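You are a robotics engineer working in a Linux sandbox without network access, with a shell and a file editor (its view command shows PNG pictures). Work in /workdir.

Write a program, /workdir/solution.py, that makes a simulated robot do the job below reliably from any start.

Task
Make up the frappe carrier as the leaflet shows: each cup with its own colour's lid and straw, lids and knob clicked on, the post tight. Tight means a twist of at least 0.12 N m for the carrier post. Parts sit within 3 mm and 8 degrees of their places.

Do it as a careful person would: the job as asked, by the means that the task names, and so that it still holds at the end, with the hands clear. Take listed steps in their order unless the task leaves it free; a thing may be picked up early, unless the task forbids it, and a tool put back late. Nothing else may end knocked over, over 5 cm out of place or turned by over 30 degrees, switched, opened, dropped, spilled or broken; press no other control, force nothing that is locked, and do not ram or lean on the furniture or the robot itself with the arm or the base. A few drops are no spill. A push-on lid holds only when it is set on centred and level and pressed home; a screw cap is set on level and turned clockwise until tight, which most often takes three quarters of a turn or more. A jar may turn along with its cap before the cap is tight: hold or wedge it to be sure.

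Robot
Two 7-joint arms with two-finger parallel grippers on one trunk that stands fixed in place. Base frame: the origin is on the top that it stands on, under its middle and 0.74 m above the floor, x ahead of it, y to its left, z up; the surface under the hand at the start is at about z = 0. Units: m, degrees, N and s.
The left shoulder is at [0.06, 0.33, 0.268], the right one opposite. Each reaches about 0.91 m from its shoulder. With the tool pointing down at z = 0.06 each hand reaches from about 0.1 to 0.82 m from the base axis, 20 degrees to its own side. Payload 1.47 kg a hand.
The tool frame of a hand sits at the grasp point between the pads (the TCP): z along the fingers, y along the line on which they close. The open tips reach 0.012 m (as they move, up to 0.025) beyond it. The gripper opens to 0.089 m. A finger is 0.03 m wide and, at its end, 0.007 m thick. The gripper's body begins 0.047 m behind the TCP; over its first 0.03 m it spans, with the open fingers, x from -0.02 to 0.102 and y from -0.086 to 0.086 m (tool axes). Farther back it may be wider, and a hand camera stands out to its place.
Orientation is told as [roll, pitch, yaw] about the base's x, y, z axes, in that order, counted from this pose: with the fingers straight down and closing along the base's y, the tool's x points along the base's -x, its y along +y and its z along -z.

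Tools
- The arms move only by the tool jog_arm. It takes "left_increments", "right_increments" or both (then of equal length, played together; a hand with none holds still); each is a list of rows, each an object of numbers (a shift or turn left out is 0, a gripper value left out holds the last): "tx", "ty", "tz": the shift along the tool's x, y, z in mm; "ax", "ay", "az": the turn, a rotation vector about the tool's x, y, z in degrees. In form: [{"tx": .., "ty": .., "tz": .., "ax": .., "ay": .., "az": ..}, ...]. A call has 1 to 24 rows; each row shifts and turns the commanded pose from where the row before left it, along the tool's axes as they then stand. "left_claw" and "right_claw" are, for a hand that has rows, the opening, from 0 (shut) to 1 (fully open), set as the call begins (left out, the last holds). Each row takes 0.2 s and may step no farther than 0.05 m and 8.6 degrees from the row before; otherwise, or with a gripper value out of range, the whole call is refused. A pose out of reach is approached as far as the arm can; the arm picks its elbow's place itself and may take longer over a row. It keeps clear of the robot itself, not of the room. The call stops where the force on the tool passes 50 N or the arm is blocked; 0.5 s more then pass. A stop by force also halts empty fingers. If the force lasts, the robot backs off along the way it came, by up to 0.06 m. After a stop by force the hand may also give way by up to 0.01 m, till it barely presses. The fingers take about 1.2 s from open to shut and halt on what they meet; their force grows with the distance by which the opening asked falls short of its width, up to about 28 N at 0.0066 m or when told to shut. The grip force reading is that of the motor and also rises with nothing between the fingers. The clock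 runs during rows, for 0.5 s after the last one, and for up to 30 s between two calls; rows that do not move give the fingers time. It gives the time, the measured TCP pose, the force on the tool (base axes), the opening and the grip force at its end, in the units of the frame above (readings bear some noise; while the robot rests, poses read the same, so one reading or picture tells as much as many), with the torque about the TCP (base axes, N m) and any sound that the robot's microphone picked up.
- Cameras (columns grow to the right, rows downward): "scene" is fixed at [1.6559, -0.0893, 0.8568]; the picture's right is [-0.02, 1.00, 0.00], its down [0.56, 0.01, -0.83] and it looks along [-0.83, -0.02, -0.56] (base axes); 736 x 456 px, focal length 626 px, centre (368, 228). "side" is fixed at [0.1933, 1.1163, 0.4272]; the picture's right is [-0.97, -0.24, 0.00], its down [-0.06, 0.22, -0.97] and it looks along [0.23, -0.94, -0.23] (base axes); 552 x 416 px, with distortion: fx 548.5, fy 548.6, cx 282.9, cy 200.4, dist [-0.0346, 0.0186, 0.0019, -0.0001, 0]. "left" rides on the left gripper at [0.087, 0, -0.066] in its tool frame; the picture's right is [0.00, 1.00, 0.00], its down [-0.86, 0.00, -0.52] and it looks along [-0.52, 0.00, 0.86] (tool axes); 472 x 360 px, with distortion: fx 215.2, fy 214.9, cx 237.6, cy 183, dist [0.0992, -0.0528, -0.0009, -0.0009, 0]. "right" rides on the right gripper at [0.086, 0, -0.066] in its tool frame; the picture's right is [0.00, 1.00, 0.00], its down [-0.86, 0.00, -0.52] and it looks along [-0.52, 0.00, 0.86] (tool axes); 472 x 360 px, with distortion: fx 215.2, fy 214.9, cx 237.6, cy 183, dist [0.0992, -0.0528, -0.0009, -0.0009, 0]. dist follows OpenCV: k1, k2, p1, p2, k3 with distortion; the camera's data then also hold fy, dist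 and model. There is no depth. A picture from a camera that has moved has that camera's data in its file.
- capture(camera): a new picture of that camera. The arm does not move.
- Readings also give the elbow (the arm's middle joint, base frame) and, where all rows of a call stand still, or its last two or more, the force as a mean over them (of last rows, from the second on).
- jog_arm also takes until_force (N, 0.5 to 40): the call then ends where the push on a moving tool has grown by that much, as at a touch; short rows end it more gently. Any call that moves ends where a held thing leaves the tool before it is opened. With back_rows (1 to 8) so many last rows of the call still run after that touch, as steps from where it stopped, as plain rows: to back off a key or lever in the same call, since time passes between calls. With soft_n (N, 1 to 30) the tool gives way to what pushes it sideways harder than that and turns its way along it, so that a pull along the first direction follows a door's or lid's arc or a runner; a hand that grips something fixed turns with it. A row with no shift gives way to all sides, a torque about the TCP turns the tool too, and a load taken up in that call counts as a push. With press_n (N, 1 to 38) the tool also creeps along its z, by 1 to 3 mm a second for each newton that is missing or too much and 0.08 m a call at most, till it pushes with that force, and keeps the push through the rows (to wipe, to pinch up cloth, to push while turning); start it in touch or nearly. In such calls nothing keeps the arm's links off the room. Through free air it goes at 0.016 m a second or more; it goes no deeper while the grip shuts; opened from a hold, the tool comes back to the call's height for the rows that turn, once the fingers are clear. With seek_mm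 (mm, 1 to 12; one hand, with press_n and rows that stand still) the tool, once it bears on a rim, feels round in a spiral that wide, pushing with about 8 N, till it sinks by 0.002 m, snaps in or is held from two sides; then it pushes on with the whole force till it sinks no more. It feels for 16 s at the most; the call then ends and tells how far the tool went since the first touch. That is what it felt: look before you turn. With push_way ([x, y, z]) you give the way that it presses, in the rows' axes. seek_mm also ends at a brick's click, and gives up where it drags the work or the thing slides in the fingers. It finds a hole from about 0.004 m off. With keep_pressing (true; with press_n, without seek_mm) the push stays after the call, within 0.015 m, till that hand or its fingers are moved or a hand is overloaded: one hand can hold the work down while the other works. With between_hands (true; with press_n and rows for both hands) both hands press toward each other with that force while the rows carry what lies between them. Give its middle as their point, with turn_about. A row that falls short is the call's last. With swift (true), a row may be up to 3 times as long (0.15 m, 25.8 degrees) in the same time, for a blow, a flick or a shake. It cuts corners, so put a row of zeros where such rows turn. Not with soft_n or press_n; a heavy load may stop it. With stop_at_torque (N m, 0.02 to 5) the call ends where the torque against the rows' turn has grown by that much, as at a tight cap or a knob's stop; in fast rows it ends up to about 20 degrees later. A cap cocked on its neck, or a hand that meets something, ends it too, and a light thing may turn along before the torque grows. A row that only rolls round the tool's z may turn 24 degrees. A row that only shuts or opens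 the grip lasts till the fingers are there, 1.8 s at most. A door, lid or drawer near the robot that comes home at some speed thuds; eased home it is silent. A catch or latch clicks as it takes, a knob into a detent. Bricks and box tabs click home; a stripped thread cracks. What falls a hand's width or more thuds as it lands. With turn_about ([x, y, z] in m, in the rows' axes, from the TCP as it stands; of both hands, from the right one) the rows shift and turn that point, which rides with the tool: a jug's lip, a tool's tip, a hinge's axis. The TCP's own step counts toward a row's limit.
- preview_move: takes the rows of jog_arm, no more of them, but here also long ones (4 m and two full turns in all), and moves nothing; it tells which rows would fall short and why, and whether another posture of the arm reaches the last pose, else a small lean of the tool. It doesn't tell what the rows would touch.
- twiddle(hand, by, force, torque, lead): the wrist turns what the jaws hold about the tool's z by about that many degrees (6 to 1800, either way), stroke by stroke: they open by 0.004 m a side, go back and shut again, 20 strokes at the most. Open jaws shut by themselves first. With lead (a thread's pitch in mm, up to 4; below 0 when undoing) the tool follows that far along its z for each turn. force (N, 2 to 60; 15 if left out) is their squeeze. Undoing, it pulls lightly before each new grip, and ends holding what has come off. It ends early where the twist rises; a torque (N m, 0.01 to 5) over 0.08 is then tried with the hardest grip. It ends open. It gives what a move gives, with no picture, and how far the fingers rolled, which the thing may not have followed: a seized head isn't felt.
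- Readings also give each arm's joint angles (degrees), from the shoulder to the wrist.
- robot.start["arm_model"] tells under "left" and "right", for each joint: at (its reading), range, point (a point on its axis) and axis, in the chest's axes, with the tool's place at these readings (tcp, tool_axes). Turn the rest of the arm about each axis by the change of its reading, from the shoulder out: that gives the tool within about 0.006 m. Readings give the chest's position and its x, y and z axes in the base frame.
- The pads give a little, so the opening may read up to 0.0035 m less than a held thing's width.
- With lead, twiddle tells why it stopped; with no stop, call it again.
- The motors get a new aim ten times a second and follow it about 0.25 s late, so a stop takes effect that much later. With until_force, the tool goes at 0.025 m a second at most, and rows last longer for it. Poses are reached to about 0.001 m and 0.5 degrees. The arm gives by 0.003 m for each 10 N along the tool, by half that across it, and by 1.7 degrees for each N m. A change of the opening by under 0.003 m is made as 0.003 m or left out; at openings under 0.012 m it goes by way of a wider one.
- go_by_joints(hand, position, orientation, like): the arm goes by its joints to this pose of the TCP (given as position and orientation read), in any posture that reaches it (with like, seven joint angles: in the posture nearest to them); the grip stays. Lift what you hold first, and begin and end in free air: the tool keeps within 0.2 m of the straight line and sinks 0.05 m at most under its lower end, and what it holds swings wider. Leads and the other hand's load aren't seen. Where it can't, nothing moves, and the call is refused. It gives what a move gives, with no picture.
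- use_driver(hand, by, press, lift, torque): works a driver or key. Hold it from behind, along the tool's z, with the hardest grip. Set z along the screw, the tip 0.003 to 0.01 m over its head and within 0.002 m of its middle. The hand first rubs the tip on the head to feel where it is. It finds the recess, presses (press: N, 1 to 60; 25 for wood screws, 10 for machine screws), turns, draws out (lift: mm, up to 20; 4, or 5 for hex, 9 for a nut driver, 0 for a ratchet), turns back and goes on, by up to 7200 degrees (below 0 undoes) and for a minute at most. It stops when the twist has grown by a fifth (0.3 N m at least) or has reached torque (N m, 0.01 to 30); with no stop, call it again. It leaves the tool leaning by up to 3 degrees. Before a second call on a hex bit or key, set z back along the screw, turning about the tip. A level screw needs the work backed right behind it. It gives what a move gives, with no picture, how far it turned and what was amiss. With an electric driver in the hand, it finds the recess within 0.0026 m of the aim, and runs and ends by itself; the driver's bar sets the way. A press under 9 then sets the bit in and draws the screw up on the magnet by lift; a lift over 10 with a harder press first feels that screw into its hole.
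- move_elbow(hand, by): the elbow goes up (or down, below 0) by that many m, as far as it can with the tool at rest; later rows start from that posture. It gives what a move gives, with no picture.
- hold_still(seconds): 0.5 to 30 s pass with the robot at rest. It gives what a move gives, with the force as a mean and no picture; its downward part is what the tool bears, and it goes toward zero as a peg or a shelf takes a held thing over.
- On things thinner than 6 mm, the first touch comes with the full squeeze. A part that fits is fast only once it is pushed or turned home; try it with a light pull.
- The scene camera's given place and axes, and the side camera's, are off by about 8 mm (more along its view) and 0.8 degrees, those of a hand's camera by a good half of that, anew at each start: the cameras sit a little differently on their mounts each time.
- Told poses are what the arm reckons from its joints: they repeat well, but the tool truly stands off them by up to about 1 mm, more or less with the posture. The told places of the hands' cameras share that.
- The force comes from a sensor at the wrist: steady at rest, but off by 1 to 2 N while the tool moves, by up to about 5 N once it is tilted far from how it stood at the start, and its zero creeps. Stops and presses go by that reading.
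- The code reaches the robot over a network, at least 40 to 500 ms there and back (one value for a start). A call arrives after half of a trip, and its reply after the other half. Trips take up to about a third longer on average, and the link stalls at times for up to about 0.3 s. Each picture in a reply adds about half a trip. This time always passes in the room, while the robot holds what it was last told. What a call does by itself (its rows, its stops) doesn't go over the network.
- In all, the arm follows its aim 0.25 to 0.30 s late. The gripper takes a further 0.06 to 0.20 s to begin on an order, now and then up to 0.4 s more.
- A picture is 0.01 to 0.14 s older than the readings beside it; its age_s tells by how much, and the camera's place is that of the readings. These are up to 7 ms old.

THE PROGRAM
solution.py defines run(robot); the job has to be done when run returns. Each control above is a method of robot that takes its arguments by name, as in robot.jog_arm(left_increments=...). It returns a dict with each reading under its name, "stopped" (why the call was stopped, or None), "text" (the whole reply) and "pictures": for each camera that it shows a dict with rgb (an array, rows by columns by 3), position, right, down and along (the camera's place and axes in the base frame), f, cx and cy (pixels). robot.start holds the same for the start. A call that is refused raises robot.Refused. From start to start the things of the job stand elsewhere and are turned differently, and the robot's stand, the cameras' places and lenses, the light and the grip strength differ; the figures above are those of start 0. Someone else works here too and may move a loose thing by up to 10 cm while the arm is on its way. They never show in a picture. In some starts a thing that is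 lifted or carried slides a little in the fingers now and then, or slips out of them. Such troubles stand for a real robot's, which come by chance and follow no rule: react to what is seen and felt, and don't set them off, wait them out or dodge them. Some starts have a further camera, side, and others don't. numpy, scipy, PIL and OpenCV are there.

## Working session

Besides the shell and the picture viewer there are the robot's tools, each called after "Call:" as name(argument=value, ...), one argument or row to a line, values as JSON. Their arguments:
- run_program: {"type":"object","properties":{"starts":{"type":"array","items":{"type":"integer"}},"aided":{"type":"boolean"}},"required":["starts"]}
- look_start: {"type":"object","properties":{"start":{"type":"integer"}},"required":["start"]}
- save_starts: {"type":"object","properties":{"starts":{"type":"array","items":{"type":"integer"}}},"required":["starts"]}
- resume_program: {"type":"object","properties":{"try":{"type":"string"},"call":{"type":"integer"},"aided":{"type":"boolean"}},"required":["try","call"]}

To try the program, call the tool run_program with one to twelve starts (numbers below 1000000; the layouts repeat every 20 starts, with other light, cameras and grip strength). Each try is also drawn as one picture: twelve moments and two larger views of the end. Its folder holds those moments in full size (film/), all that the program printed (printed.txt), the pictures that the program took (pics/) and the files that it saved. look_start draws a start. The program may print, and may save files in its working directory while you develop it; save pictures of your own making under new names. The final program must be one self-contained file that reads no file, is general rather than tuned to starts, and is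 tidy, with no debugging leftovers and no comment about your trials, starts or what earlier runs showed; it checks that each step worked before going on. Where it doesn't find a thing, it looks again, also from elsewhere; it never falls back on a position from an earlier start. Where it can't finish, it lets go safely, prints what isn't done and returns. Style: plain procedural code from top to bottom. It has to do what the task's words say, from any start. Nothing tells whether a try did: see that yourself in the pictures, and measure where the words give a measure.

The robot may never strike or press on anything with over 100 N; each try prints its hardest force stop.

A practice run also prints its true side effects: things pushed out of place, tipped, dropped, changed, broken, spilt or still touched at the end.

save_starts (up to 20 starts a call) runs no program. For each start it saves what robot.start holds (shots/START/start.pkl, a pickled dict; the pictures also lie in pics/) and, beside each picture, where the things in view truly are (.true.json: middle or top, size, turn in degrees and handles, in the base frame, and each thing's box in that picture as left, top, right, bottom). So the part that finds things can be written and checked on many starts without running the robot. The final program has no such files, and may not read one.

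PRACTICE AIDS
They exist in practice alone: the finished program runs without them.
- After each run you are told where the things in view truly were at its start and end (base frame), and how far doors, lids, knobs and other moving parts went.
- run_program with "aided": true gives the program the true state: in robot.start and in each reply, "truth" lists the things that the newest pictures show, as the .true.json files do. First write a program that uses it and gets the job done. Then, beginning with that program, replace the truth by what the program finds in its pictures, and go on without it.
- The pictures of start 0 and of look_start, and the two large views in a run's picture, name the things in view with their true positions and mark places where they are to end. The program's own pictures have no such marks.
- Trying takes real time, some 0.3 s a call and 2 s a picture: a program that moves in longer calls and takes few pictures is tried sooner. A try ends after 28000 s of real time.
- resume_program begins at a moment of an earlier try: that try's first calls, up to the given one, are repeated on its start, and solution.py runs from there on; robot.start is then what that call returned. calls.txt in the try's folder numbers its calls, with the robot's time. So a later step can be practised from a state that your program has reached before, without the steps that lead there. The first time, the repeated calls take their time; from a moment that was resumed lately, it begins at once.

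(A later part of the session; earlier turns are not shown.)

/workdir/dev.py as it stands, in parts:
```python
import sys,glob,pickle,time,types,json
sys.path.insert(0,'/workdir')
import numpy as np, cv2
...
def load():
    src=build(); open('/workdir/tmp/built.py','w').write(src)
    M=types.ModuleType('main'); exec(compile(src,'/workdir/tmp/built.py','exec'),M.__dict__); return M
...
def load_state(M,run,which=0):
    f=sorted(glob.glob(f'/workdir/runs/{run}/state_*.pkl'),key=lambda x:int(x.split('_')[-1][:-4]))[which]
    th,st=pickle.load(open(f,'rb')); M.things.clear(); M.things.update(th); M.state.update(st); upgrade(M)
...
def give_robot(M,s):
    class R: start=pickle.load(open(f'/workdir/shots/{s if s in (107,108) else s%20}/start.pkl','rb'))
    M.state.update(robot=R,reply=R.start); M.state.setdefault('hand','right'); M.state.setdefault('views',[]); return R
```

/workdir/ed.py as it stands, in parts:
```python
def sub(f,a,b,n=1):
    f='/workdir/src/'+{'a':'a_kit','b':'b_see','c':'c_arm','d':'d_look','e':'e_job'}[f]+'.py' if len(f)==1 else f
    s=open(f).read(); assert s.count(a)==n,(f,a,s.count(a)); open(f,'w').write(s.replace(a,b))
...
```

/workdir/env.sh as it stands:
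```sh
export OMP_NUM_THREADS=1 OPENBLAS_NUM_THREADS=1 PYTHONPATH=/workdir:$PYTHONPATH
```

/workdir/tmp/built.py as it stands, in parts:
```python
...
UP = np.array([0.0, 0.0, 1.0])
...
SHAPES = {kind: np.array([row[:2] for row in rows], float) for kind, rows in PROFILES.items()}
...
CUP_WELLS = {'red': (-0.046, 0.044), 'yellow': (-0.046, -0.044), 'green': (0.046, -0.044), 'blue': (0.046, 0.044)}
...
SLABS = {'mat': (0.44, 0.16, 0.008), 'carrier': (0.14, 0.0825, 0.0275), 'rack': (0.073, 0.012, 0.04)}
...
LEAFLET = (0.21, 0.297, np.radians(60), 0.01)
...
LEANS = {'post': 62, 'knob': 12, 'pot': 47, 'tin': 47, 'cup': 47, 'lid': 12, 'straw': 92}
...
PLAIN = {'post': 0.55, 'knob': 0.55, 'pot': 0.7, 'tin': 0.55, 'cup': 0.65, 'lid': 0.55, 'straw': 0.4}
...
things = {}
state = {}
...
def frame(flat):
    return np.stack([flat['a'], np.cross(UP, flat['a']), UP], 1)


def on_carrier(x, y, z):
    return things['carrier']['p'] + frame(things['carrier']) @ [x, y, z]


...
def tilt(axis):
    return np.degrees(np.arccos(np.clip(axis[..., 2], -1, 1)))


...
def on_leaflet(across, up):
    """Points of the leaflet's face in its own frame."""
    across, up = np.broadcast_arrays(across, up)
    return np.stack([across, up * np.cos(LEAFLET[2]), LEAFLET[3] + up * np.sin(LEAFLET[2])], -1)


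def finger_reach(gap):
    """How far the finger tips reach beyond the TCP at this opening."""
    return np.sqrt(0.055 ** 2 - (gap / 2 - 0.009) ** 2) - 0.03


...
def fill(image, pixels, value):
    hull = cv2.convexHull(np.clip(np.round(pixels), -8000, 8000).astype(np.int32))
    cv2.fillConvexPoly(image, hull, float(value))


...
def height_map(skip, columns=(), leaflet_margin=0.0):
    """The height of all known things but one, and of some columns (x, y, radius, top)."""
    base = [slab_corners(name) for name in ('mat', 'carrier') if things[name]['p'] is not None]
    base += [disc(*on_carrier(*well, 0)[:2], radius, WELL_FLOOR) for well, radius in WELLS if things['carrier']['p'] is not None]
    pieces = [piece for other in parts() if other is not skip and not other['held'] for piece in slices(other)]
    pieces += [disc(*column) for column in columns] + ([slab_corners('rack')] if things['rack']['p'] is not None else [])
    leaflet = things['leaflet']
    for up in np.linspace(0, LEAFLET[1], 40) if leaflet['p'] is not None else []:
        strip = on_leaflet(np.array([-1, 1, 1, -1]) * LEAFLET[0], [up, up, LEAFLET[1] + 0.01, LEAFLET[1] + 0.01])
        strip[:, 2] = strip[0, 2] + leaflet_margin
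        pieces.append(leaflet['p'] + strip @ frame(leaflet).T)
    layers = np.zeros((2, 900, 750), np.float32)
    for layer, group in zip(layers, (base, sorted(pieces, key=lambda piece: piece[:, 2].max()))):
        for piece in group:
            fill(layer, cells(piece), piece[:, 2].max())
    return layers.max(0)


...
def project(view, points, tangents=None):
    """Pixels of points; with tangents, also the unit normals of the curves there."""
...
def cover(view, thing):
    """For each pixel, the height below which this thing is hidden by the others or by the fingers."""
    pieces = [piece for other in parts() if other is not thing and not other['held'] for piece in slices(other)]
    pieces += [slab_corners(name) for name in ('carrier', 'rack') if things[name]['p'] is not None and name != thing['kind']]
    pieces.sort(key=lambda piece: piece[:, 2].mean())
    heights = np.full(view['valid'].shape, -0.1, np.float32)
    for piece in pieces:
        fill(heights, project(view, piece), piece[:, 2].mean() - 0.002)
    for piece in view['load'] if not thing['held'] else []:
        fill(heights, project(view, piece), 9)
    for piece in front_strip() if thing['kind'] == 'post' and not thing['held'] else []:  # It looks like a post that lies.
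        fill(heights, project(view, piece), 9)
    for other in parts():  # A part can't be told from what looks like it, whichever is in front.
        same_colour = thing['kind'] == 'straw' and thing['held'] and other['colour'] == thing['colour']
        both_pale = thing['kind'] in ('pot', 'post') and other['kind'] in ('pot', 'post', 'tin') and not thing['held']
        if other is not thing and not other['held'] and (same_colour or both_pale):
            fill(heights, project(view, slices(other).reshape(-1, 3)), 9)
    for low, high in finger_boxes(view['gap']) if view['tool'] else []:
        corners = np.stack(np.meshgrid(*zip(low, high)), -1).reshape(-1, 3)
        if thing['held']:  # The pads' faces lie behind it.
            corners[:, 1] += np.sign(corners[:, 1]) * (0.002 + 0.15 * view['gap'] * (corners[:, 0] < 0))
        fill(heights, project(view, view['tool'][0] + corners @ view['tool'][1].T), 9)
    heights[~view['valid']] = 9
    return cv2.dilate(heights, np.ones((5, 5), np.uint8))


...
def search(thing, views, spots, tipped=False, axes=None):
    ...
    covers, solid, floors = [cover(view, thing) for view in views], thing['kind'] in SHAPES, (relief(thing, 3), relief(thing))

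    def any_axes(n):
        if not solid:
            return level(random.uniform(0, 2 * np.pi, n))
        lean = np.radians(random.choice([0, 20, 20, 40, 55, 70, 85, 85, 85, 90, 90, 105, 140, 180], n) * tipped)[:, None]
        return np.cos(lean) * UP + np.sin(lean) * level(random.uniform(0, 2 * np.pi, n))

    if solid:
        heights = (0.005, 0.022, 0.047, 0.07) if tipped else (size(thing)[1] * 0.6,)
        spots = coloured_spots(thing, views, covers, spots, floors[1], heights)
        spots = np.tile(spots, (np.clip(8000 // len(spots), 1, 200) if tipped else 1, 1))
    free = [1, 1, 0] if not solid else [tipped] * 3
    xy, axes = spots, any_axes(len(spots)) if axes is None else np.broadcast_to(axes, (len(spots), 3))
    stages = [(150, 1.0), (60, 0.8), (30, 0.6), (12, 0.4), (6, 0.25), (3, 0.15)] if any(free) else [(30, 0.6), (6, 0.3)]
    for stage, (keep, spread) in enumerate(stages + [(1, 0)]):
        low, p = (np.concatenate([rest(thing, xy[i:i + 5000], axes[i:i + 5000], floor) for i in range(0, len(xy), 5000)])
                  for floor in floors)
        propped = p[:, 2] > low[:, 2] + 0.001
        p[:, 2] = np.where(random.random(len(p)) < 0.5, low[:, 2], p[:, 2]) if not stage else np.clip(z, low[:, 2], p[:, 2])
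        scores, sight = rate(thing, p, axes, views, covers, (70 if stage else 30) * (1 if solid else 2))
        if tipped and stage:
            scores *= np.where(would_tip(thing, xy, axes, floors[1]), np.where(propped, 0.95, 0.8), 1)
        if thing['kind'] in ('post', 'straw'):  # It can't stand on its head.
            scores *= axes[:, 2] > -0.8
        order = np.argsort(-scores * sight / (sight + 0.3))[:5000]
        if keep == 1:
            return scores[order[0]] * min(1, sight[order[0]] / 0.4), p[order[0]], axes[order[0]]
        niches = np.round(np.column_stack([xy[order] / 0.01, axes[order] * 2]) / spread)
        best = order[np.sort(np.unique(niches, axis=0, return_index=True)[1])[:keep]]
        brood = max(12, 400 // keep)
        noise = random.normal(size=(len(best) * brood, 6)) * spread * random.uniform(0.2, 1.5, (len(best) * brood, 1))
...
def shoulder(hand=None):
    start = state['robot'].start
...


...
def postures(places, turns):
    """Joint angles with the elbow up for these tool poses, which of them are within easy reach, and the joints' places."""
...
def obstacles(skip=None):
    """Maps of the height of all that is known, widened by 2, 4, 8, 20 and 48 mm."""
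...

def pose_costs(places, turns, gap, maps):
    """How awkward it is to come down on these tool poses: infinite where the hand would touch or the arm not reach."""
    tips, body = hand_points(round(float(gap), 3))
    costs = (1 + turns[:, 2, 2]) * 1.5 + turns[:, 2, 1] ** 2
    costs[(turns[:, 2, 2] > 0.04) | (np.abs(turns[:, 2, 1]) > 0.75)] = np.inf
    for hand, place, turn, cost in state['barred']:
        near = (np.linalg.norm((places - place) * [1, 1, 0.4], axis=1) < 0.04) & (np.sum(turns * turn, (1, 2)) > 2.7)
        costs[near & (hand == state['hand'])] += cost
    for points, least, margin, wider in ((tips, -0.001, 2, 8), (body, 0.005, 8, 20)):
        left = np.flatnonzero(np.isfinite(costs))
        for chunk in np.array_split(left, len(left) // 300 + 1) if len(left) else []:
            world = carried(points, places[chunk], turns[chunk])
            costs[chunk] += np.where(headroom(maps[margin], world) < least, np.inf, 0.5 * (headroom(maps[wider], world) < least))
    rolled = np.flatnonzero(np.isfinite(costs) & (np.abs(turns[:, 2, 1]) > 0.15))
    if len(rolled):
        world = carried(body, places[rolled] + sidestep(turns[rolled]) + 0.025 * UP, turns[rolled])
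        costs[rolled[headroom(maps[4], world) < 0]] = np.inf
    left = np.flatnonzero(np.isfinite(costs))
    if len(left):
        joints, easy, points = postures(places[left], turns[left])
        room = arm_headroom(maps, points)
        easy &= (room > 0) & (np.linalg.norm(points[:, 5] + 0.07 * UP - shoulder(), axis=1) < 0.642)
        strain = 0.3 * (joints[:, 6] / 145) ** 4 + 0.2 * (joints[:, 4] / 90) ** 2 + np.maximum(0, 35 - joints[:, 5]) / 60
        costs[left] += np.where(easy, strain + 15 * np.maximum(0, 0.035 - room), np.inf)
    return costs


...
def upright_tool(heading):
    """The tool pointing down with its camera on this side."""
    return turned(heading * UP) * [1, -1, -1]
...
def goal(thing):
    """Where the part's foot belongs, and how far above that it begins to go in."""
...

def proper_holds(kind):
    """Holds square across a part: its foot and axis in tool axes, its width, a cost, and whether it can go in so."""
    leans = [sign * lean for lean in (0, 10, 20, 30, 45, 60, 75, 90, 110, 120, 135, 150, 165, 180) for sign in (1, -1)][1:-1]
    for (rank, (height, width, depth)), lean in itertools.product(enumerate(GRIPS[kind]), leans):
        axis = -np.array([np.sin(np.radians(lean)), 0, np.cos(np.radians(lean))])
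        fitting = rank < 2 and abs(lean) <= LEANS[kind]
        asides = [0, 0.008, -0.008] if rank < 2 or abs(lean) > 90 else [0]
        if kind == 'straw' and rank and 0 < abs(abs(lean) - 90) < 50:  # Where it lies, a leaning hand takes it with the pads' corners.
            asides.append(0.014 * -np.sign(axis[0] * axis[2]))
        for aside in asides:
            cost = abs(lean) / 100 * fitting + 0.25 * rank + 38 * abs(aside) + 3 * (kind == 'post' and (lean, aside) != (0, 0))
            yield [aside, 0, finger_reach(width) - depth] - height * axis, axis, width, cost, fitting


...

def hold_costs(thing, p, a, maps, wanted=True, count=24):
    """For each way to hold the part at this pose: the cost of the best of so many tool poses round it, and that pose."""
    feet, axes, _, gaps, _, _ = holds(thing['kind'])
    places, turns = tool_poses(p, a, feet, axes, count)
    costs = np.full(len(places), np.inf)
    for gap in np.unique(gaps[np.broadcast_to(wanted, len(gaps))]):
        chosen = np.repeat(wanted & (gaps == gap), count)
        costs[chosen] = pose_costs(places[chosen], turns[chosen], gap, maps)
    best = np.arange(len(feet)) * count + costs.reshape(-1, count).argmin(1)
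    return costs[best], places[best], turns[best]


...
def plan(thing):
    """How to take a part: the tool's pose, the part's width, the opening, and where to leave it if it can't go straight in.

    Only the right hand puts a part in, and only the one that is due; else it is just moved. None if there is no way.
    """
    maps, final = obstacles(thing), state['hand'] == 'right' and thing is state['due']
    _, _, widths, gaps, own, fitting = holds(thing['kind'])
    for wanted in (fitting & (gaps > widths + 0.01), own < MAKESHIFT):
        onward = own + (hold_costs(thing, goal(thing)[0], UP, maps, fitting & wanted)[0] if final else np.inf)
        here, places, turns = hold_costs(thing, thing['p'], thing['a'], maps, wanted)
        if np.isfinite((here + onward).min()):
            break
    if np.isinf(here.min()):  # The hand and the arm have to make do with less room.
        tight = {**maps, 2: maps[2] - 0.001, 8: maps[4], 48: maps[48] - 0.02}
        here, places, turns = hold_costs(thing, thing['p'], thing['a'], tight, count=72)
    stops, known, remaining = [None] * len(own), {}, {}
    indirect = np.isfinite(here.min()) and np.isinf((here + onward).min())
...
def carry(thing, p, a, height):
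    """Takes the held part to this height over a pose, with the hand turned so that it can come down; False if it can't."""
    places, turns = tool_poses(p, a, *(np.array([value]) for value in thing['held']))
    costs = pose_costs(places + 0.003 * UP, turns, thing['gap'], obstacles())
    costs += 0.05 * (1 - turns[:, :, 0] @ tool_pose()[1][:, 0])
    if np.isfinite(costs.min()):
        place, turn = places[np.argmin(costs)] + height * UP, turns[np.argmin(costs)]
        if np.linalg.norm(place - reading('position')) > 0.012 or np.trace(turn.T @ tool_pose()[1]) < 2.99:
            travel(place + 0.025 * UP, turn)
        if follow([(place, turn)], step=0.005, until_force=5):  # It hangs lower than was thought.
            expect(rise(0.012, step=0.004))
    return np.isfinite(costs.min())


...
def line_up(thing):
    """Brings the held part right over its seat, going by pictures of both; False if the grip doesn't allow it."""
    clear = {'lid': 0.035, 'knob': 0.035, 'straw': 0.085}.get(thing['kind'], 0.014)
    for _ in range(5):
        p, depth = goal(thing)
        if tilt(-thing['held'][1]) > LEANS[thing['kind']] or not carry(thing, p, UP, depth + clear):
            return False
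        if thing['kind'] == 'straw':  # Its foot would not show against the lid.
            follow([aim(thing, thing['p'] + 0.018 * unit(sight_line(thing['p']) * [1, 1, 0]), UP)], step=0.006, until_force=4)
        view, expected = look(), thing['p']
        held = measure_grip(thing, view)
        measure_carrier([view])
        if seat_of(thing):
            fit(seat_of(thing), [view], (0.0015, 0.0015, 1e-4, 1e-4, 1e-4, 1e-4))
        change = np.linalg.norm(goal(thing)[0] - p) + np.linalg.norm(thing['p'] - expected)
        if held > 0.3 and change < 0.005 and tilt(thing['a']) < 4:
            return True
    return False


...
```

```bash
cd /workdir; . ./env.sh; cp -r src tmp/src_ctx14; cat ed.py; cat > tmp/e1.py <<'E'
import sys; sys.path.insert(0,'/workdir')
from ed import sub, func
# 1. leaflet
sub('a', '''def finger_reach(gap):''', '''def leaflet_strip(low, high):
    """The corners of the leaflet's face between two lengths up its slope."""
    leaflet = things['leaflet']
    return leaflet['p'] + on_leaflet(np.array([-1, 1, 1, -1]) * LEAFLET[0], [low, low, high, high]) @ frame(leaflet).T


def behind_leaflet(xy):
    """Which points lie on the leaflet's slope or behind it, where no part can be."""
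    across, back = ((xy - things['leaflet']['p'][:2]) @ frame(things['leaflet'])[:2, :2]).T
    return (np.abs(across) < LEAFLET[0]) & (back > 0.025)


def finger_reach(gap):''')
sub('a', '''    leaflet = things['leaflet']
    for up in np.linspace(0, LEAFLET[1], 40) if leaflet['p'] is not None else []:
        strip = on_leaflet(np.array([-1, 1, 1, -1]) * LEAFLET[0], [up, up, LEAFLET[1] + 0.01, LEAFLET[1] + 0.01])
        strip[:, 2] = strip[0, 2] + leaflet_margin
        pieces.append(leaflet['p'] + strip @ frame(leaflet).T)
''', '''    for up in np.linspace(0, LEAFLET[1], 40) if things['leaflet']['p'] is not None else []:
        strip = leaflet_strip(up, LEAFLET[1] + 0.01)
        pieces.append(strip * [1, 1, 0] + (strip[0, 2] + leaflet_margin) * UP)
''')
sub('b', '''    heights = np.full(view['valid'].shape, -0.1, np.float32)
''', '''    heights = np.full(view['valid'].shape, -0.1, np.float32)
    for up in np.arange(0.02, LEAFLET[1], 0.02) if thing['kind'] in SHAPES and not thing['held'] else []:
        strip = leaflet_strip(up, LEAFLET[1])
        if np.all((strip - view['eye']) @ view['axes'][:, 2] > 0.01):
            fill(heights, project(view, strip), strip[0, 2] - 0.01)
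''')
sub('b', '''        if thing['kind'] in ('post', 'straw'):  # It can't stand on its head.''', '''        if solid:
            scores *= ~behind_leaflet(xy)
        if thing['kind'] in ('post', 'straw'):  # It can't stand on its head.''')
# 2. climb
sub('c', '''def pose_costs(places, turns, gap, maps):
    """How awkward it is to come down on these tool poses: infinite where the hand would touch or the arm not reach."""''',
'''def pose_costs(places, turns, gap, maps, drop=0.0):
    """How awkward it is to come down on these tool poses, also by a long drop: infinite where the hand would touch or not reach."""''')
sub('c', '''points[:, 5] + 0.07 * UP - shoulder()''', '''points[:, 5] + max(drop, 0.07) * UP - shoulder()''')
sub('e', '''def proper_holds(kind):''', '''def standoff(thing):
    """How high over its goal a part is held while it is lined up."""
    return goal(thing)[1] + {'lid': 0.035, 'knob': 0.035, 'straw': 0.085}.get(thing['kind'], 0.014)


def proper_holds(kind):''')
sub('e', '''def hold_costs(thing, p, a, maps, wanted=True, count=24):''', '''def hold_costs(thing, p, a, maps, wanted=True, count=24, drop=0.0):''')
sub('e', '''turns[chosen], gap, maps)''', '''turns[chosen], gap, maps, drop)''')
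sub('e', '''maps, fitting & wanted)[0] if final''', '''maps, fitting & wanted, drop=standoff(thing))[0] if final''')
sub('e', '''thing['gap'], obstacles())
    costs +=''', '''thing['gap'], obstacles(), height)
    costs +=''')
sub('e', '''    clear = {'lid': 0.035, 'knob': 0.035, 'straw': 0.085}.get(thing['kind'], 0.014)
    for _ in range(5):
        p, depth = goal(thing)
        if tilt(-thing['held'][1]) > LEANS[thing['kind']] or not carry(thing, p, UP, depth + clear):''',
'''    for _ in range(5):
        p = goal(thing)[0]
        if tilt(-thing['held'][1]) > LEANS[thing['kind']] or not carry(thing, p, UP, standoff(thing)):''')
E
python3 tmp/e1.py
cat > tmp/r2.py <<'E'
from dev import *
M=load()
for f in sorted(glob.glob('/workdir/runs/01[457]*/log.txt')):
    run=f.split('/')[-2]; s=int(run.split('start')[1])
    try: load_state(M,run,-1)
    except Exception as e: continue
    give_robot(M,s); M.state.update(barred=[],hand='right')
    if M.things['carrier']['p'] is None: continue
    o=[]
    for c in M.COLOURS:
        p=M.on_carrier(*M.CUP_WELLS[c],0.018); place=p+[0,0,0.138+0.2005-M.finger_reach(0.008)+0.008]
        j,e,pts=M.postures(place[None],M.upright_tool(0)[None]); o.append(round(float(np.linalg.norm(pts[0,5]-M.shoulder())),3))
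    print(run,s%20,M.things['carrier']['p'][:2],o)
E
python3 tmp/r2.py | sort -k2 -n | uniq -f1 | awk '!s[$2]++'
```

```text
def sub(f,a,b,n=1):
    f='/workdir/src/'+{'a':'a_kit','b':'b_see','c':'c_arm','d':'d_look','e':'e_job'}[f]+'.py' if len(f)==1 else f
    s=open(f).read(); assert s.count(a)==n,(f,a,s.count(a)); open(f,'w').write(s.replace(a,b))
def func(f,name,new):
    import re
    f='/workdir/src/'+{'a':'a_kit','b':'b_see','c':'c_arm','d':'d_look','e':'e_job'}[f]+'.py'
    s=open(f).read(); m=re.search(r'^def %s\(.*?(?=\n\n\n|\Z)'%name,s,re.S|re.M); assert m,name
    tail=s[m.end():]; new=new.strip('\n')
    open(f,'w').write(s[:m.start()]+(new+(tail or '\n') if new else tail.lstrip('\n')))
015_start41 1 [ 0.4346 -0.1024] [0.462, 0.525, 0.509, 0.445]
014_start42 2 [ 0.507  -0.1015] [0.513, 0.578, 0.557, 0.489]
015_start43 3 [ 0.4727 -0.1358] [0.479, 0.541, 0.519, 0.455]
015_start44 4 [ 0.4695 -0.1368] [0.477, 0.539, 0.516, 0.452]
015_start45 5 [ 0.4701 -0.1388] [0.476, 0.538, 0.516, 0.452]
015_start46 6 [ 0.5067 -0.1015] [0.513, 0.578, 0.557, 0.489]
015_start47 7 [ 0.5048 -0.1028] [0.51, 0.576, 0.555, 0.487]
014_start28 8 [ 0.4707 -0.1366] [0.478, 0.54, 0.517, 0.453]
014_start29 9 [ 0.4346 -0.1034] [0.461, 0.524, 0.509, 0.444]
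014_start30 10 [ 0.4382 -0.1027] [0.464, 0.527, 0.512, 0.447]
014_start31 11 [ 0.4696 -0.1368] [0.474, 0.537, 0.519, 0.454]
014_start12 12 [ 0.5046 -0.1034] [0.51, 0.576, 0.554, 0.487]
015_start53 13 [ 0.5045 -0.1032] [0.51, 0.576, 0.554, 0.487]
014_start14 14 [ 0.5045 -0.1002] [0.511, 0.577, 0.556, 0.488]
014_start15 15 [ 0.5091 -0.0962] [0.513, 0.581, 0.563, 0.494]
014_start16 16 [ 0.5083 -0.1026] [0.514, 0.579, 0.557, 0.489]
014_start17 17 [ 0.4699 -0.1362] [0.477, 0.539, 0.517, 0.453]
014_start18 18 [ 0.434  -0.1019] [0.462, 0.525, 0.509, 0.444]
014_start19 19 [ 0.4347 -0.1085] [0.46, 0.523, 0.506, 0.442]
```

```bash
cd /workdir; . ./env.sh; cat > tmp/e2.py <<'E'
import sys; sys.path.insert(0,'/workdir')
from ed import sub, func
sub('a', "'straw': [(90, 90)],", "'straw': [(90, 90), (65, 90)],")
sub('a', '''    racked = (thing['kind'] == 'straw') & (axes[:, 2] > 0.98)
''', '''    racked = (thing['kind'] == 'straw') & (axes[:, 2] > 0.98) & (np.abs(height - SLABS['carrier'][2]) > 0.002)
''')
sub('e', '''    grid = np.mgrid[-0.008:0.008:65j''', '''    dip, sunk = {'lid': (0.008, -0.004), 'straw': (0.028, 0.024)}.get(thing['kind'], (0.008, 0.004))
    grid = np.mgrid[-0.008:0.008:65j''')
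sub('e', '''spot + (depth - 0.008) * UP''', '''spot + (depth - dip) * UP''')
sub('e', '''if above < depth + (0.004 if thing['kind'] == 'lid' else -0.004):''', '''if above < depth - sunk:''')
sub('e', '''def sits(thing):
    """Looks whether a part stands in its place; where a picture leaves a doubt, from more sides."""''',
'''def sits(thing, least):
    """Looks whether a part stands in its place; in doubt from more sides, and then this share of a plain score will do."""''')
sub('e', "thing['score'] > 0.6 * PLAIN[thing['kind']]", "thing['score'] > least * PLAIN[thing['kind']]")
sub('e', "thing['placed'] = sits(thing)", "thing['placed'] = sits(thing, 0.6)")
sub('e', "over_seat and sits(thing)", "over_seat and sits(thing, 0.9)")
E
python3 tmp/e2.py; ./L 023_start134 545 570 | cut -c1-260; ./L 023_start139 570 592 | cut -c1-260
```

```text
 545 1337.0 > j 6 [0.4639,-0.175,0.2057] [-0.3,0.0,-155.6] gap 0.0077 F [0.9,0.5,-0.2] 
 545 1338.7 = take None red straw p [ 0.4636 -0.1742 0.0505] tilt 0.3 held [ 0. -0. 155.2] 0.0 ERR [-3.2 -1.6 22.5] tt 0 cpu 2.7
 545 1338.7 put_in red straw
 545 1338.7 line_up red straw
 546 1338.7 > j 5 [0.4631,-0.1749,0.3052] [-0.2,0.0,-155.6] gap 0.0077 F [0.6,0.2,-0.1] 
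 547 1342.2 > j 24 [0.5084,-0.1637,0.3979] [0.2,0.1,-104.9] gap 0.0077 F [0.8,0.4,-0.2] 
 548 1347.6 > j 6 {'uf': 5} [0.5081,-0.1642,0.3722] [0.2,0.1,-105.0] gap 0.0077 F [1.0,0.4,-0.1] 
 549 1349.4 > j 3 {'uf': 4} [0.5039,-0.1811,0.3731] [-0.4,-0.3,-105.5] gap 0.0077 F [0.8,0.3,-0.1] 
 550 1350.7 = measure_grip 0.7113 red straw p [ 0.5041 -0.1831 0.2225] tilt 0.6 held [ -1.1 1.8 150.6] -0.1 ERR [ -0.1 -5.7 -12.5] tt 0 m 0.71/0.8 v126 
 550 1350.7 = measure_carrier None m 0.62/0.1 v126 c [ 0.508 -0.1009] 135.39 
 551 1350.7 > j 1 [0.5041,-0.1808,0.3921] [-0.4,-0.3,-105.4] gap 0.0077 F [0.7,0.5,-0.3] 
 552 1355.6 > j 3 [0.5079,-0.1625,0.3935] [0.2,0.1,-104.9] gap 0.0077 F [0.8,0.3,-0.2] 
 553 1356.8 > j 6 {'uf': 5} [0.5067,-0.1621,0.3687] [0.2,0.1,-104.9] gap 0.0077 F [0.7,0.5,0.0] 
 554 1358.6 > j 4 {'uf': 4} [0.5025,-0.1803,0.3677] [0.2,0.1,-105.0] gap 0.0077 F [0.8,0.4,-0.2] 
 555 1359.9 = measure_grip 0.7173 red straw p [ 0.5039 -0.1818 0.2171] tilt 0.1 held [ -1.4 1.2 150.6] -0.2 ERR [ -0.1 -5.7 -12.9] tt 0 m 0.72/0.9 v127 
 555 1359.9 = measure_carrier None m 0.63/0.1 v127 c [ 0.508 -0.1007] 135.39 
 555 1359.9 = line_up True red straw p [ 0.5039 -0.1818 0.2171] tilt 0.1 held [ -1.4 1.2 150.6] -0.2 ERR [ -0.1 -5.7 -12.9] tt 0 cpu 8.0
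 555 1359.9 lower red straw
 555 1359.9 feel_for_seat red straw
 556 1359.9 > j 16 {'uf': 4} [0.5077,-0.1606,0.2917] [0.2,0.5,-104.9] gap 0.0077 F [0.7,0.7,0.0] 
 557 1365.9 > j 3 {'uf': 4} [0.5085,-0.1624,0.2857] [0.1,0.0,-104.9] gap 0.0077 F [0.8,0.5,-0.3] 
 558 1367.3 > j 9 {'uf': 3} [0.5075,-0.1617,0.2753] [0.2,0.5,-104.9] gap 0.0077 F [0.8,0.4,-0.1] 
 558 1369.6 = feel_for_seat [0.5093,-0.1635,0.018] red straw p [ 0.5092 -0.1622 0.1247] tilt 0.3 held [ -1.4 1.2 150.6] -0.2 ERR [ 5. 13.4 -105.3] tt 0 
 559 1369.6 > j 20 {'uf': 4} [0.5079,-0.1619,0.2697] [0.2,0.5,-104.9] gap 0.0077 F [0.8,0.3,0.4] STOP row 3 : touch
 559 1370.8 = lower False red straw p [ 0.5096 -0.1624 0.1191] tilt 0.3 held [ -1.4 1.2 150.6] -0.2 ERR [ 5.4 13.2 -110.9] tt 0 
 559 1370.8 PRINT The red straw did not go in; trying again.
 560 1370.8 > j 16 [0.5076,-0.161,0.3942] [0.2,0.5,-104.9] gap 0.0077 F [0.8,0.2,0.1] 
 560 1374.6 line_up red straw
 561 1374.6 > j 3 [0.5079,-0.1622,0.3937] [0.1,0.0,-104.9] gap 0.0077 F [0.9,0.4,-0.3] 
 562 1376.1 > j 6 {'uf': 5} [0.5083,-0.1624,0.3676] [0.1,0.0,-104.9] gap 0.0077 F [0.7,0.0,-0.2] 
 563 1377.9 > j 4 {'uf': 4} [0.5031,-0.1798,0.3673] [0.1,0.5,-105.0] gap 0.0077 F [0.9,0.3,-0.1] 
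 564 1379.3 = measure_grip 0.7100 red straw p [ 0.5046 -0.1804 0.2168] tilt 0.3 held [ -1.5 1.3 150.5] -0.2 ERR [ 0.6 -4.8 -13.2] tt 0 m 0.71/0.9 v128 
 564 1379.3 = measure_carrier None m 0.60/0.1 v128 c [ 0.5081 -0.101 ] 135.39 
 564 1379.3 = line_up True red straw p [ 0.5046 -0.1804 0.2168] tilt 0.3 held [ -1.5 1.3 150.5] -0.2 ERR [ 0.6 -4.8 -13.2] tt 0 cpu 2.4
 564 1379.3 lower red straw
 564 1379.3 feel_for_seat red straw
 565 1379.3 > j 16 {'uf': 4} [0.5082,-0.1628,0.291] [0.1,0.0,-104.9] gap 0.0077 F [0.8,0.2,-0.1] 
 566 1385.2 > j 3 {'uf': 4} [0.5076,-0.1626,0.2857] [0.0,0.0,-105.0] gap 0.0077 F [0.6,0.2,0.1] 
 567 1386.3 > j 9 {'uf': 3} [0.5076,-0.1626,0.2745] [0.2,0.5,-105.0] gap 0.0077 F [0.9,0.5,-0.1] 
 567 1388.7 = feel_for_seat [0.5092,-0.1636,0.018] red straw p [ 0.5093 -0.1633 0.124 ] tilt 0.3 held [ -1.5 1.3 150.5] -0.2 ERR [ 5.2 12.4 -106. ] tt 0 
 568 1388.7 > j 20 {'uf': 4} [0.5078,-0.1625,0.2698] [0.1,0.4,-105.0] gap 0.0077 F [0.7,0.2,0.8] STOP row 3 : touch
 568 1389.9 = lower False red straw p [ 0.5092 -0.1633 0.1193] tilt 0.2 held [ -1.5 1.3 150.5] -0.2 ERR [ 5.2 12.4 -110.7] tt 0 
 568 1389.9 PRINT The red straw did not go in; trying again.
 569 1389.9 > j 16 [0.507,-0.1615,0.3944] [0.6,0.3,-104.9] gap 0.0077 F [1.1,0.8,-0.1] 
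 569 1393.7 line_up red straw
 570 1393.7 > j 3 [0.5079,-0.1626,0.3933] [0.2,0.5,-105.0] gap 0.0077 F [0.8,0.1,-0.3] 
 570 1402.7 > j 8 [0.4587,-0.0659,0.2816] [-4.9,-67.1,155.6] gap 0.0076 F [-1.7,-0.1,-0.6] 
 571 1405.0 > j 9 [0.514,-0.1088,0.3785] [-0.1,-74.0,150.2] gap 0.0076 F [-1.1,-0.4,-0.3] 
 572 1407.3 > j 6 {'uf': 5} [0.5194,-0.1132,0.3537] [0.0,-75.0,150.2] gap 0.0076 F [-2.3,0.3,-0.7] 
 573 1409.2 > j 4 {'uf': 4} [0.504,-0.1046,0.3535] [-0.3,-74.6,150.0] gap 0.0076 F [-1.7,-0.1,-1.0] 
 574 1410.7 = measure_grip 0.7333 yellow straw p [ 0.4841 -0.092 0.2064] tilt 0.3 held [135.6 -0.6 61.8] 74.7 ERR [ 1.8 -1.1 -9.6] tt 180 m 0.73/0.7 v125 
 574 1410.7 = measure_carrier None m 0.13/0.0 v125 c [ 0.4347 -0.1001] 134.46 
 575 1410.7 > j 5 [0.5156,-0.1177,0.3885] [0.6,-74.8,134.6] gap 0.0076 F [-1.6,-0.4,-0.8] 
 576 1416.1 > j 5 {'uf': 5} [0.516,-0.1187,0.3642] [0.7,-74.8,134.5] gap 0.0076 F [-2.0,-0.5,-0.5] 
 577 1417.8 > j 4 {'uf': 4} [0.5023,-0.1059,0.3646] [0.7,-74.8,134.6] gap 0.0076 F [-1.5,-0.5,-0.4] 
 578 1419.3 = measure_grip 0.7503 yellow straw p [ 0.4852 -0.0889 0.2174] tilt 0.1 held [135.7 -0.5 61.8] 74.8 ERR [ 1.2 -1. -9.6] tt 179 m 0.75/0.7 v126 
 578 1419.3 = measure_carrier None m 0.13/0.0 v126 c [ 0.4347 -0.1001] 134.46 
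 578 1419.3 = line_up True yellow straw p [ 0.4852 -0.0889 0.2174] tilt 0.1 held [135.7 -0.5 61.8] 74.8 ERR [ 1.2 -1. -9.6] tt 179 cpu 7.7
 578 1419.3 lower yellow straw
 578 1419.3 feel_for_seat yellow straw
 579 1419.3 > j 16 {'uf': 4} [0.5166,-0.1177,0.2861] [0.7,-74.8,134.5] gap 0.0076 F [-1.8,-0.3,-0.5] 
 580 1425.5 > j 2 {'uf': 4} [0.5163,-0.1172,0.2831] [0.7,-74.8,134.6] gap 0.0076 F [-2.0,0.1,0.1] 
 581 1426.6 > j 10 {'uf': 3} [0.5158,-0.1186,0.2709] [0.7,-74.8,134.5] gap 0.0076 F [-1.6,-0.1,0.0] 
 581 1429.2 = feel_for_seat [0.4989,-0.1012,0.018] yellow straw p [ 0.4987 -0.1016 0.1237] tilt 0.1 held [135.7 -0.5 61.8] 74.8 ERR [ 14.7 -13.7 -103.3] tt 179 
 582 1429.2 > j 20 {'uf': 4} [0.516,-0.1181,0.2694] [0.6,-74.8,134.6] gap 0.0076 F [-1.6,-0.5,0.5] STOP row 3 : touch
 582 1430.4 = lower False yellow straw p [ 0.499 -0.101 0.1222] tilt 0.1 held [135.7 -0.5 61.8] 74.8 ERR [ 15. -13.1 -104.8] tt 179 
 582 1430.4 PRINT The yellow straw did not go in; trying again.
 583 1430.4 > j 16 [0.5152,-0.1174,0.3937] [0.4,-74.7,134.7] gap 0.0076 F [-1.9,-0.5,-0.4] 
 583 1434.3 line_up yellow straw
 584 1434.3 > j 3 [0.5155,-0.119,0.3887] [0.6,-74.7,134.6] gap 0.0076 F [-1.3,-0.3,-0.4] 
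 585 1435.9 > j 5 {'uf': 5} [0.5159,-0.1177,0.3648] [0.5,-74.7,134.2] gap 0.0076 F [-1.3,-0.4,-0.3] 
 586 1437.6 > j 3 {'uf': 4} [0.5037,-0.1048,0.3642] [0.6,-74.8,134.1] gap 0.0076 F [-1.7,-0.3,-0.6] 
 587 1439.0 = measure_grip 0.7315 yellow straw p [ 0.487 -0.0876 0.2176] tilt 0.1 held [135.1 -0.7 61.6] 74.8 ERR [ 1. -0.7 -9.4] tt 179 m 0.73/0.7 v127 
 587 1439.0 = measure_carrier None m 0.13/0.0 v127 c [ 0.4347 -0.1001] 134.46 
 587 1439.0 = line_up True yellow straw p [ 0.487 -0.0876 0.2176] tilt 0.1 held [135.1 -0.7 61.6] 74.8 ERR [ 1. -0.7 -9.4] tt 179 cpu 2.6
 587 1439.0 lower yellow straw
 587 1439.0 feel_for_seat yellow straw
 588 1439.0 > j 16 {'uf': 4} [0.516,-0.1178,0.286] [2.4,-74.7,132.4] gap 0.0076 F [-1.6,-0.3,-0.2] 
 589 1445.2 > j 3 {'uf': 4} [0.5155,-0.1187,0.2822] [0.3,-74.8,134.4] gap 0.0076 F [-1.9,-0.3,-0.7] 
 590 1446.5 > j 10 {'uf': 3} [0.5155,-0.1175,0.2703] [2.4,-74.6,132.5] gap 0.0076 F [-1.4,0.1,-0.2] 
 590 1449.2 = feel_for_seat [0.4989,-0.1012,0.018] yellow straw p [ 0.4983 -0.1015 0.1237] tilt 0.4 held [135.1 -0.7 61.6] 74.8 ERR [ 12.5 -14.1 -103.3] tt 179 
 591 1449.2 > j 20 {'uf': 4} [0.5156,-0.1169,0.2696] [2.4,-74.6,132.4] gap 0.0076 F [-1.0,-0.4,0.6] STOP row 3 : touch
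 591 1450.3 = lower False yellow straw p [ 0.4984 -0.1009 0.123 ] tilt 0.4 held [135.1 -0.7 61.6] 74.8 ERR [ 12.6 -13.4 -104. ] tt 179 
 591 1450.3 PRINT The yellow straw did not go in; trying again.
 592 1450.3 > j 16 [0.5164,-0.1187,0.3945] [2.3,-74.6,132.6] gap 0.0076 F [-1.7,-0.2,-0.2] 
 592 1454.1 line_up yellow straw
```

```bash
cd /workdir; . ./env.sh; grep -n "= survey" -A34 runs/023_start137/log.txt | cut -c1-170 | head -40; grep -n "pot" runs/023_start137/log.txt | grep -E "= (adopt|find|study|has_moved)" | cut -c1-200 | head -30; ls runs/023_start137/state_*; cat tmp/mg.py | head -40
```

```text
70:  31   85.0 = survey None    cpu 92.1
71-  31   85.0 mount {'left': [0.0, 0.0, 0.0, 0.0, 0.0, 0.0], 'right': [7.1, 5.1, -4.9, -12.9, 5.9, -0.8], 'scene': [7.4, -6.5, 10.6, 4.4, 3.0, -8.6]} {'left': array([133
72-  31   85.0    carrier 0.00 ([0.4714, -0.1377, 0.0],[-0.7045, 0.7097, -0.0])
73-  31   85.0    mat 0.44 ([0.4816, -0.1268, -0.0],[-0.706, 0.7082, -0.0])
74-  31   85.0    leaflet 0.44 ([0.4833, -0.5099, -0.0],[-0.6247, 0.7808, -0.0])
75-  31   85.0    rack 0.00 ([0.2239, 0.0678, 0.0],[-0.7034, 0.7108, -0.0])
76-  31   85.0    red cup 0.74 p [ 0.6597 -0.3356  0.0085] tilt 0.0 ERR [ 0.7 -0.6  0.5] true tilt 0
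77-  31   85.0    yellow cup 0.74 p [ 0.6371 -0.1099  0.0088] tilt 0.0 ERR [ 1.1 -0.9  0.8] true tilt 0
78-  31   85.0    green cup 0.76 p [ 0.599  -0.3863  0.0087] tilt 0.0 ERR [ 1.  -0.3  0.7] true tilt 0
79-  31   85.0    blue cup 0.73 p [ 0.4932 -0.3636  0.0082] tilt 0.0 ERR [ 1.2 -0.6  0.2] true tilt 0
80-  31   85.0    red lid 0.61 p [ 0.6768 -0.2021  0.0076] tilt 0.0
81-  31   85.0    yellow lid 0.59 p [ 0.7366 -0.2629  0.0079] tilt 0.0
82-  31   85.0    green lid 0.64 p [ 0.8239 -0.3032  0.0078] tilt 0.0
83-  31   85.0    blue lid 0.67 p [ 0.8037 -0.418   0.0088] tilt 0.0
84-  31   85.0    red straw 0.65 p [0.2367 0.0549 0.0096] tilt 0.0 ERR [ 1.7  0.9 -0.4] true tilt 0
85-  31   85.0    yellow straw 0.58 p [0.2621 0.0293 0.01  ] tilt 0.0 ERR [ 1.1  0.3 -0. ] true tilt 0
86-  31   85.0    green straw 0.65 p [0.2112 0.0807 0.0094] tilt 0.0 ERR [ 1.2  0.7 -0.6] true tilt 0
87-  31   85.0    blue straw 0.66 p [0.1858 0.1064 0.01  ] tilt 0.0 ERR [ 0.8  1.4 -0. ] true tilt 0
88-  31   85.0    sugar tin 0.65 p [ 0.3252 -0.0108  0.0083] tilt 0.0 ERR [1.2 0.2 0.3] true tilt 0
89-  31   85.0    coffee tin 0.70 p [0.3087 0.0887 0.008 ] tilt 0.0 ERR [ 0.7  0.7 -0. ] true tilt 0
90-  31   85.0    knob 0.57 p [ 0.2201 -0.0275  0.0076] tilt 0.0 ERR [ 1.1  0.5 -0.9] true tilt 0
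91-  31   85.0    post 0.65 p [ 0.2664 -0.0739  0.0081] tilt 0.0 ERR [1.4 0.1 0.1] true tilt 0
92-  31   85.0    milk pot 1 0.72 p [0.5125 0.0196 0.008 ] tilt 0.0 ERR [ 1.5 -0.4  0. ] true tilt 0
93-  31   85.0    milk pot 2 0.70 p [ 0.3842 -0.2386  0.0082] tilt 0.0 ERR [1.2 0.4 0.2] true tilt 0
94-  31   85.0    milk pot 3 0.67 p [0.2716 0.1503 0.0085] tilt 0.0 ERR [1.6 0.3 0.5] true tilt 0
95-  31   85.0    milk pot 4 0.70 p [ 0.3297 -0.4646  0.1752] tilt 8.1 ERR [ -54.4 -227.2  167. ] true tilt 0
96-  31   85.0 bring post
97-  31   85.0  take post
98-  31   85.0   = plan ([0.2664, -0.0739, 0.145],..,0.0200,0.0340) post p [ 0.2664 -0.0739  0.0081] tilt 0.0 ERR [1.4 0.1 0.1] true tilt 0  cpu 2.3
99-  32   85.0   > jog_arm 14 {'right_claw': 0.38} [0.2216, -0.0363, 0.2076] [7.2, -0.5, -56.0] gap 0.034 F [0.0, -0.1, -0.5] q [38, -33, 23, 150, 11, 55, -71]  
100-  33  119.1   > jog_arm 14 {'right_claw': 0.38} [0.2664, -0.0733, 0.2056] [0.0, 0.1, -129.6] gap 0.034 F [0.3, 0.2, 0.1] q [18, -31, 30, 145, 17, 63, -14]  
101-  34  122.7   > move_elbow  {'by': 0.01} [0.2663, -0.0734, 0.2057] [0.0, 0.1, -129.6] gap 0.034 F [0.5, 0.0, -0.4] q [27, -28, 22, 146, 12, 61, -9]  
102-  35  124.0   = locate False post p [ 0.2669 -0.0742  0.008 ] tilt 0.0 ERR [ 1.9 -0.2  0. ] true tilt 0 m 0.58/1.0 v12 
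103-  35  124.0   study post
104-  35  124.0    look_at [0.2669, -0.0742, 0.089] 0.2000
60:  31   85.0  = adopt None milk pot 1 p [0.5125 0.0196 0.008 ] tilt 0.0 ERR [ 1.5 -0.4  0. ] true tilt 0  
61:  31   85.0  = adopt None milk pot 2 p [ 0.3842 -0.2386  0.0082] tilt 0.0 ERR [1.2 0.4 0.2] true tilt 0  
62:  31   85.0  = adopt None milk pot 3 p [0.2716 0.1503 0.0085] tilt 0.0 ERR [1.6 0.3 0.5] true tilt 0  
63:  31   85.0  = adopt None milk pot 4 p [0.4352 0.1686 0.0002] tilt 0.0 ERR [ 2.2  3.6 -3.8] true tilt 23  
68:  31   85.0  = find (0.7032,[0.3297, -0.4648, 0.1751],[-0.0759, -0.1018, 0.9919]) milk pot 4 p [0.4352 0.1686 0.0002] tilt 0.0 ERR [ 2.2  3.6 -3.8] true tilt 23  cpu 12.2
69:  31   85.0  = adopt None milk pot 4 p [ 0.3297 -0.4646  0.1752] tilt 8.1 ERR [ -54.4 -227.2  167. ] true tilt 0  
354: 165  488.7    = find (0.3718,[0.3523, -0.4604, 0.1718],[-0.7659, -0.4176, 0.4889]) milk pot 4 p [ 0.3297 -0.4646  0.1752] tilt 8.1 ERR [ -23.4 -368.2  159. ] true tilt 0  cpu 2.5
355: 165  488.7    = adopt None milk pot 4 p [ 0.3302 -0.4663  0.1749] tilt 4.8 ERR [ -22.7 -369.   158.9] true tilt 0  
356: 165  488.7    = adopt None milk pot 4 p [ 0.3523 -0.4602  0.1723] tilt 62.1 ERR [ -10.8 -367.7  148.9] true tilt 0  
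357: 165  488.7   = study False milk pot 4 p [ 0.3523 -0.4602  0.1723] tilt 62.1 ERR [ -10.8 -367.7  148.9] true tilt 0 m 0.42/1.0 v38 cpu 5.5
372: 173  513.2    = find (0.5015,[0.4758, -0.3047, 0.0219],[-0.7038, -0.7011, 0.1146]) milk pot 4   cpu 2.9
373: 173  513.2    = adopt None milk pot 4 p [ 0.4754 -0.3041  0.0216] tilt 84.6 ERR [-126.5 -138.    -7.1] true tilt 0  
386: 181  543.1     = find (0.3766,[0.4408, -0.2721, 0.0239],[-0.7013, -0.7125, -0.0233]) milk pot 4 p [ 0.4754 -0.3041  0.0216] tilt 84.6 ERR [-126.5 -138.    -7.1] true tilt 0  cpu 2.6
387: 181  543.1     = adopt None milk pot 4 p [ 0.4744 -0.3061  0.023 ] tilt 91.0 ERR [-127.5 -140.    -7.3] true tilt 0  
388: 181  543.1     = adopt None milk pot 4 p [ 0.441  -0.2725  0.0236] tilt 91.1 ERR [-160.9 -106.3   -6.7] true tilt 0  
389: 181  543.1    = study False milk pot 4 p [ 0.441  -0.2725  0.0236] tilt 91.1 ERR [-160.9 -106.3   -6.7] true tilt 0 m 0.35/1.0 v44 cpu 5.7
392: 181  543.1    = find (0.4356,[0.2138, -0.4622, 0.0139],[0.5884, -0.7999, 0.1179]) milk pot 4   cpu 3.4
393: 181  543.1    = adopt None milk pot 4 p [ 0.2124 -0.4633  0.0133] tilt 84.1 ERR [-130.9 -376.2  -15.3] true tilt 0  
406: 189  570.1     = find (0.4985,[0.2377, -0.4967, 0.0304],[-0.6069, -0.5369, -0.586]) milk pot 4 p [ 0.2124 -0.4633  0.0133] tilt 84.1 ERR [-130.9 -376.2  -15.3] true tilt 0  cpu 2.2
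407: 189  570.1     = adopt None milk pot 4 p [ 0.2085 -0.4662  0.013 ] tilt 84.1 ERR [-134.6 -378.9  -15.5] true tilt 0  
408: 189  570.1     = adopt None milk pot 4 p [ 0.2399 -0.4991  0.0305] tilt 127.6 ERR [-120.7 -408.1   -8.1] true tilt 0  
409: 189  570.1    = study True milk pot 4 p [ 0.2399 -0.4991  0.0305] tilt 127.6 ERR [-120.7 -408.1   -8.1] true tilt 0 m 0.42/1.0 v47 cpu 4.8
442: 206  631.7    = find (0.5273,[0.2428, -0.4945, 0.0278],[-0.7149, -0.5465, -0.4362]) milk pot 4 p [ 0.2373 -0.5014  0.0305] tilt 127.9 ERR [-123.3 -410.3   -8.1] true tilt 0  cpu 2.4
443: 206  631.7    = adopt None milk pot 4 p [ 0.242  -0.4995  0.0298] tilt 123.4 ERR [-119.1 -408.9   -7.9] true tilt 0  
444: 206  631.7    = adopt None milk pot 4 p [ 0.2437 -0.4962  0.0279] tilt 116.9 ERR [-118.1 -406.    -8.4] true tilt 0  
445: 206  631.7   = study True milk pot 4 p [ 0.2437 -0.4962  0.0279] tilt 116.9 ERR [-118.1 -406.    -8.4] true tilt 0 m 0.64/1.0 v51 cpu 5.1
461: 214  674.8     = find (0.4724,[0.254, -0.509, 0.028],[-0.7009, -0.5567, -0.4459]) milk pot 4 p [ 0.2437 -0.4962  0.0279] tilt 116.9 ERR [-118.1 -406.    -8.4] true tilt 0  cpu 2.4
462: 214  674.8     = adopt None milk pot 4 p [ 0.243  -0.4951  0.0279] tilt 116.8 ERR [-118.8 -404.9   -8.5] true tilt 0  
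463: 214  674.8     = adopt None milk pot 4 p [ 0.255  -0.51    0.0278] tilt 116.7 ERR [-106.7 -419.9   -8.5] true tilt 0  
464: 214  674.8    = study True milk pot 4 p [ 0.255  -0.51    0.0278] tilt 116.7 ERR [-106.7 -419.9   -8.5] true tilt 0 m 0.44/1.0 v55 cpu 5.0
runs/023_start137/state_100.pkl
runs/023_start137/state_118.pkl
runs/023_start137/state_137.pkl
runs/023_start137/state_157.pkl
runs/023_start137/state_248.pkl
runs/023_start137/state_31.pkl
runs/023_start137/state_327.pkl
runs/023_start137/state_348.pkl
runs/023_start137/state_366.pkl
runs/023_start137/state_384.pkl
runs/023_start137/state_402.pkl
runs/023_start137/state_421.pkl
runs/023_start137/state_447.pkl
runs/023_start137/state_479.pkl
runs/023_start137/state_506.pkl
runs/023_start137/state_539.pkl
runs/023_start137/state_561.pkl
runs/023_start137/state_637.pkl
runs/023_start137/state_65.pkl
runs/023_start137/state_664.pkl
runs/023_start137/state_688.pkl
runs/023_start137/state_710.pkl
runs/023_start137/state_741.pkl
runs/023_start137/state_791.pkl
runs/023_start137/state_814.pkl
runs/023_start137/state_834.pkl
# regression of measure_grip: mg.py tag part nparts [kinds]
from dev import *
import re,os
cv2.setNumThreads(1)
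tag,part,n=sys.argv[1],int(sys.argv[2]),int(sys.argv[3]); kinds=sys.argv[4].split(',') if sys.argv[4:] else None
M=load()
if tag.startswith('old'):
    M=types.ModuleType('main'); exec(compile(open('/workdir/tmp/final_v1.py').read(),'v1','exec'),M.__dict__)
runs=sorted(f.split('/')[-2] for f in glob.glob('/workdir/runs/0[12]*/snaps.pkl') if f.split('/')[-2][:3] in(os.environ.get('RUNS') or '015,017,020').split(','))
out={}; i=0
for run in runs:
    L=open(f'/workdir/runs/{run}/log.txt').read().split('\n')
    first={int(re.search(r' v(\d+)',l).group(1)) for l,m in zip(L,L[1:]) if '= measure_grip' in l and '= grip' in m and re.search(r' v(\d+)',l)}
    for s in snaps(run):
        if s['what']!='measure_grip' or not s['truth']: continue
        kind=s['pre'][0][s['name']]['kind']
        if kinds and kind not in kinds: continue
        i+=1
        if i%n!=part: continue
        v=restore(M,run,s); t=M.things[s['name']]; M.random=np.random.default_rng(1)
        if len(sys.argv)>5:  # sideways error
            d=float(sys.argv[5])*(-1)**i*s['tool'][1][:,1]; t['p']=t['p']+d
        sc=M.measure_grip(t,v,lifted=s['number'] not in first)
        q=true_for(M,t,s['truth'])
        e=(M.middle(t)-q['centre'])@s['tool'][1]*1000 if q else np.full(3,np.nan)
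        out[run,s['number']]=(kind,s['number'] in first,sc,e,M.tilt(t['a']),q['tilt'] if q else np.nan,t['held'])
pickle.dump(out,open(f'/workdir/tmp/mg_{tag}_{part}.pkl','wb'))
```

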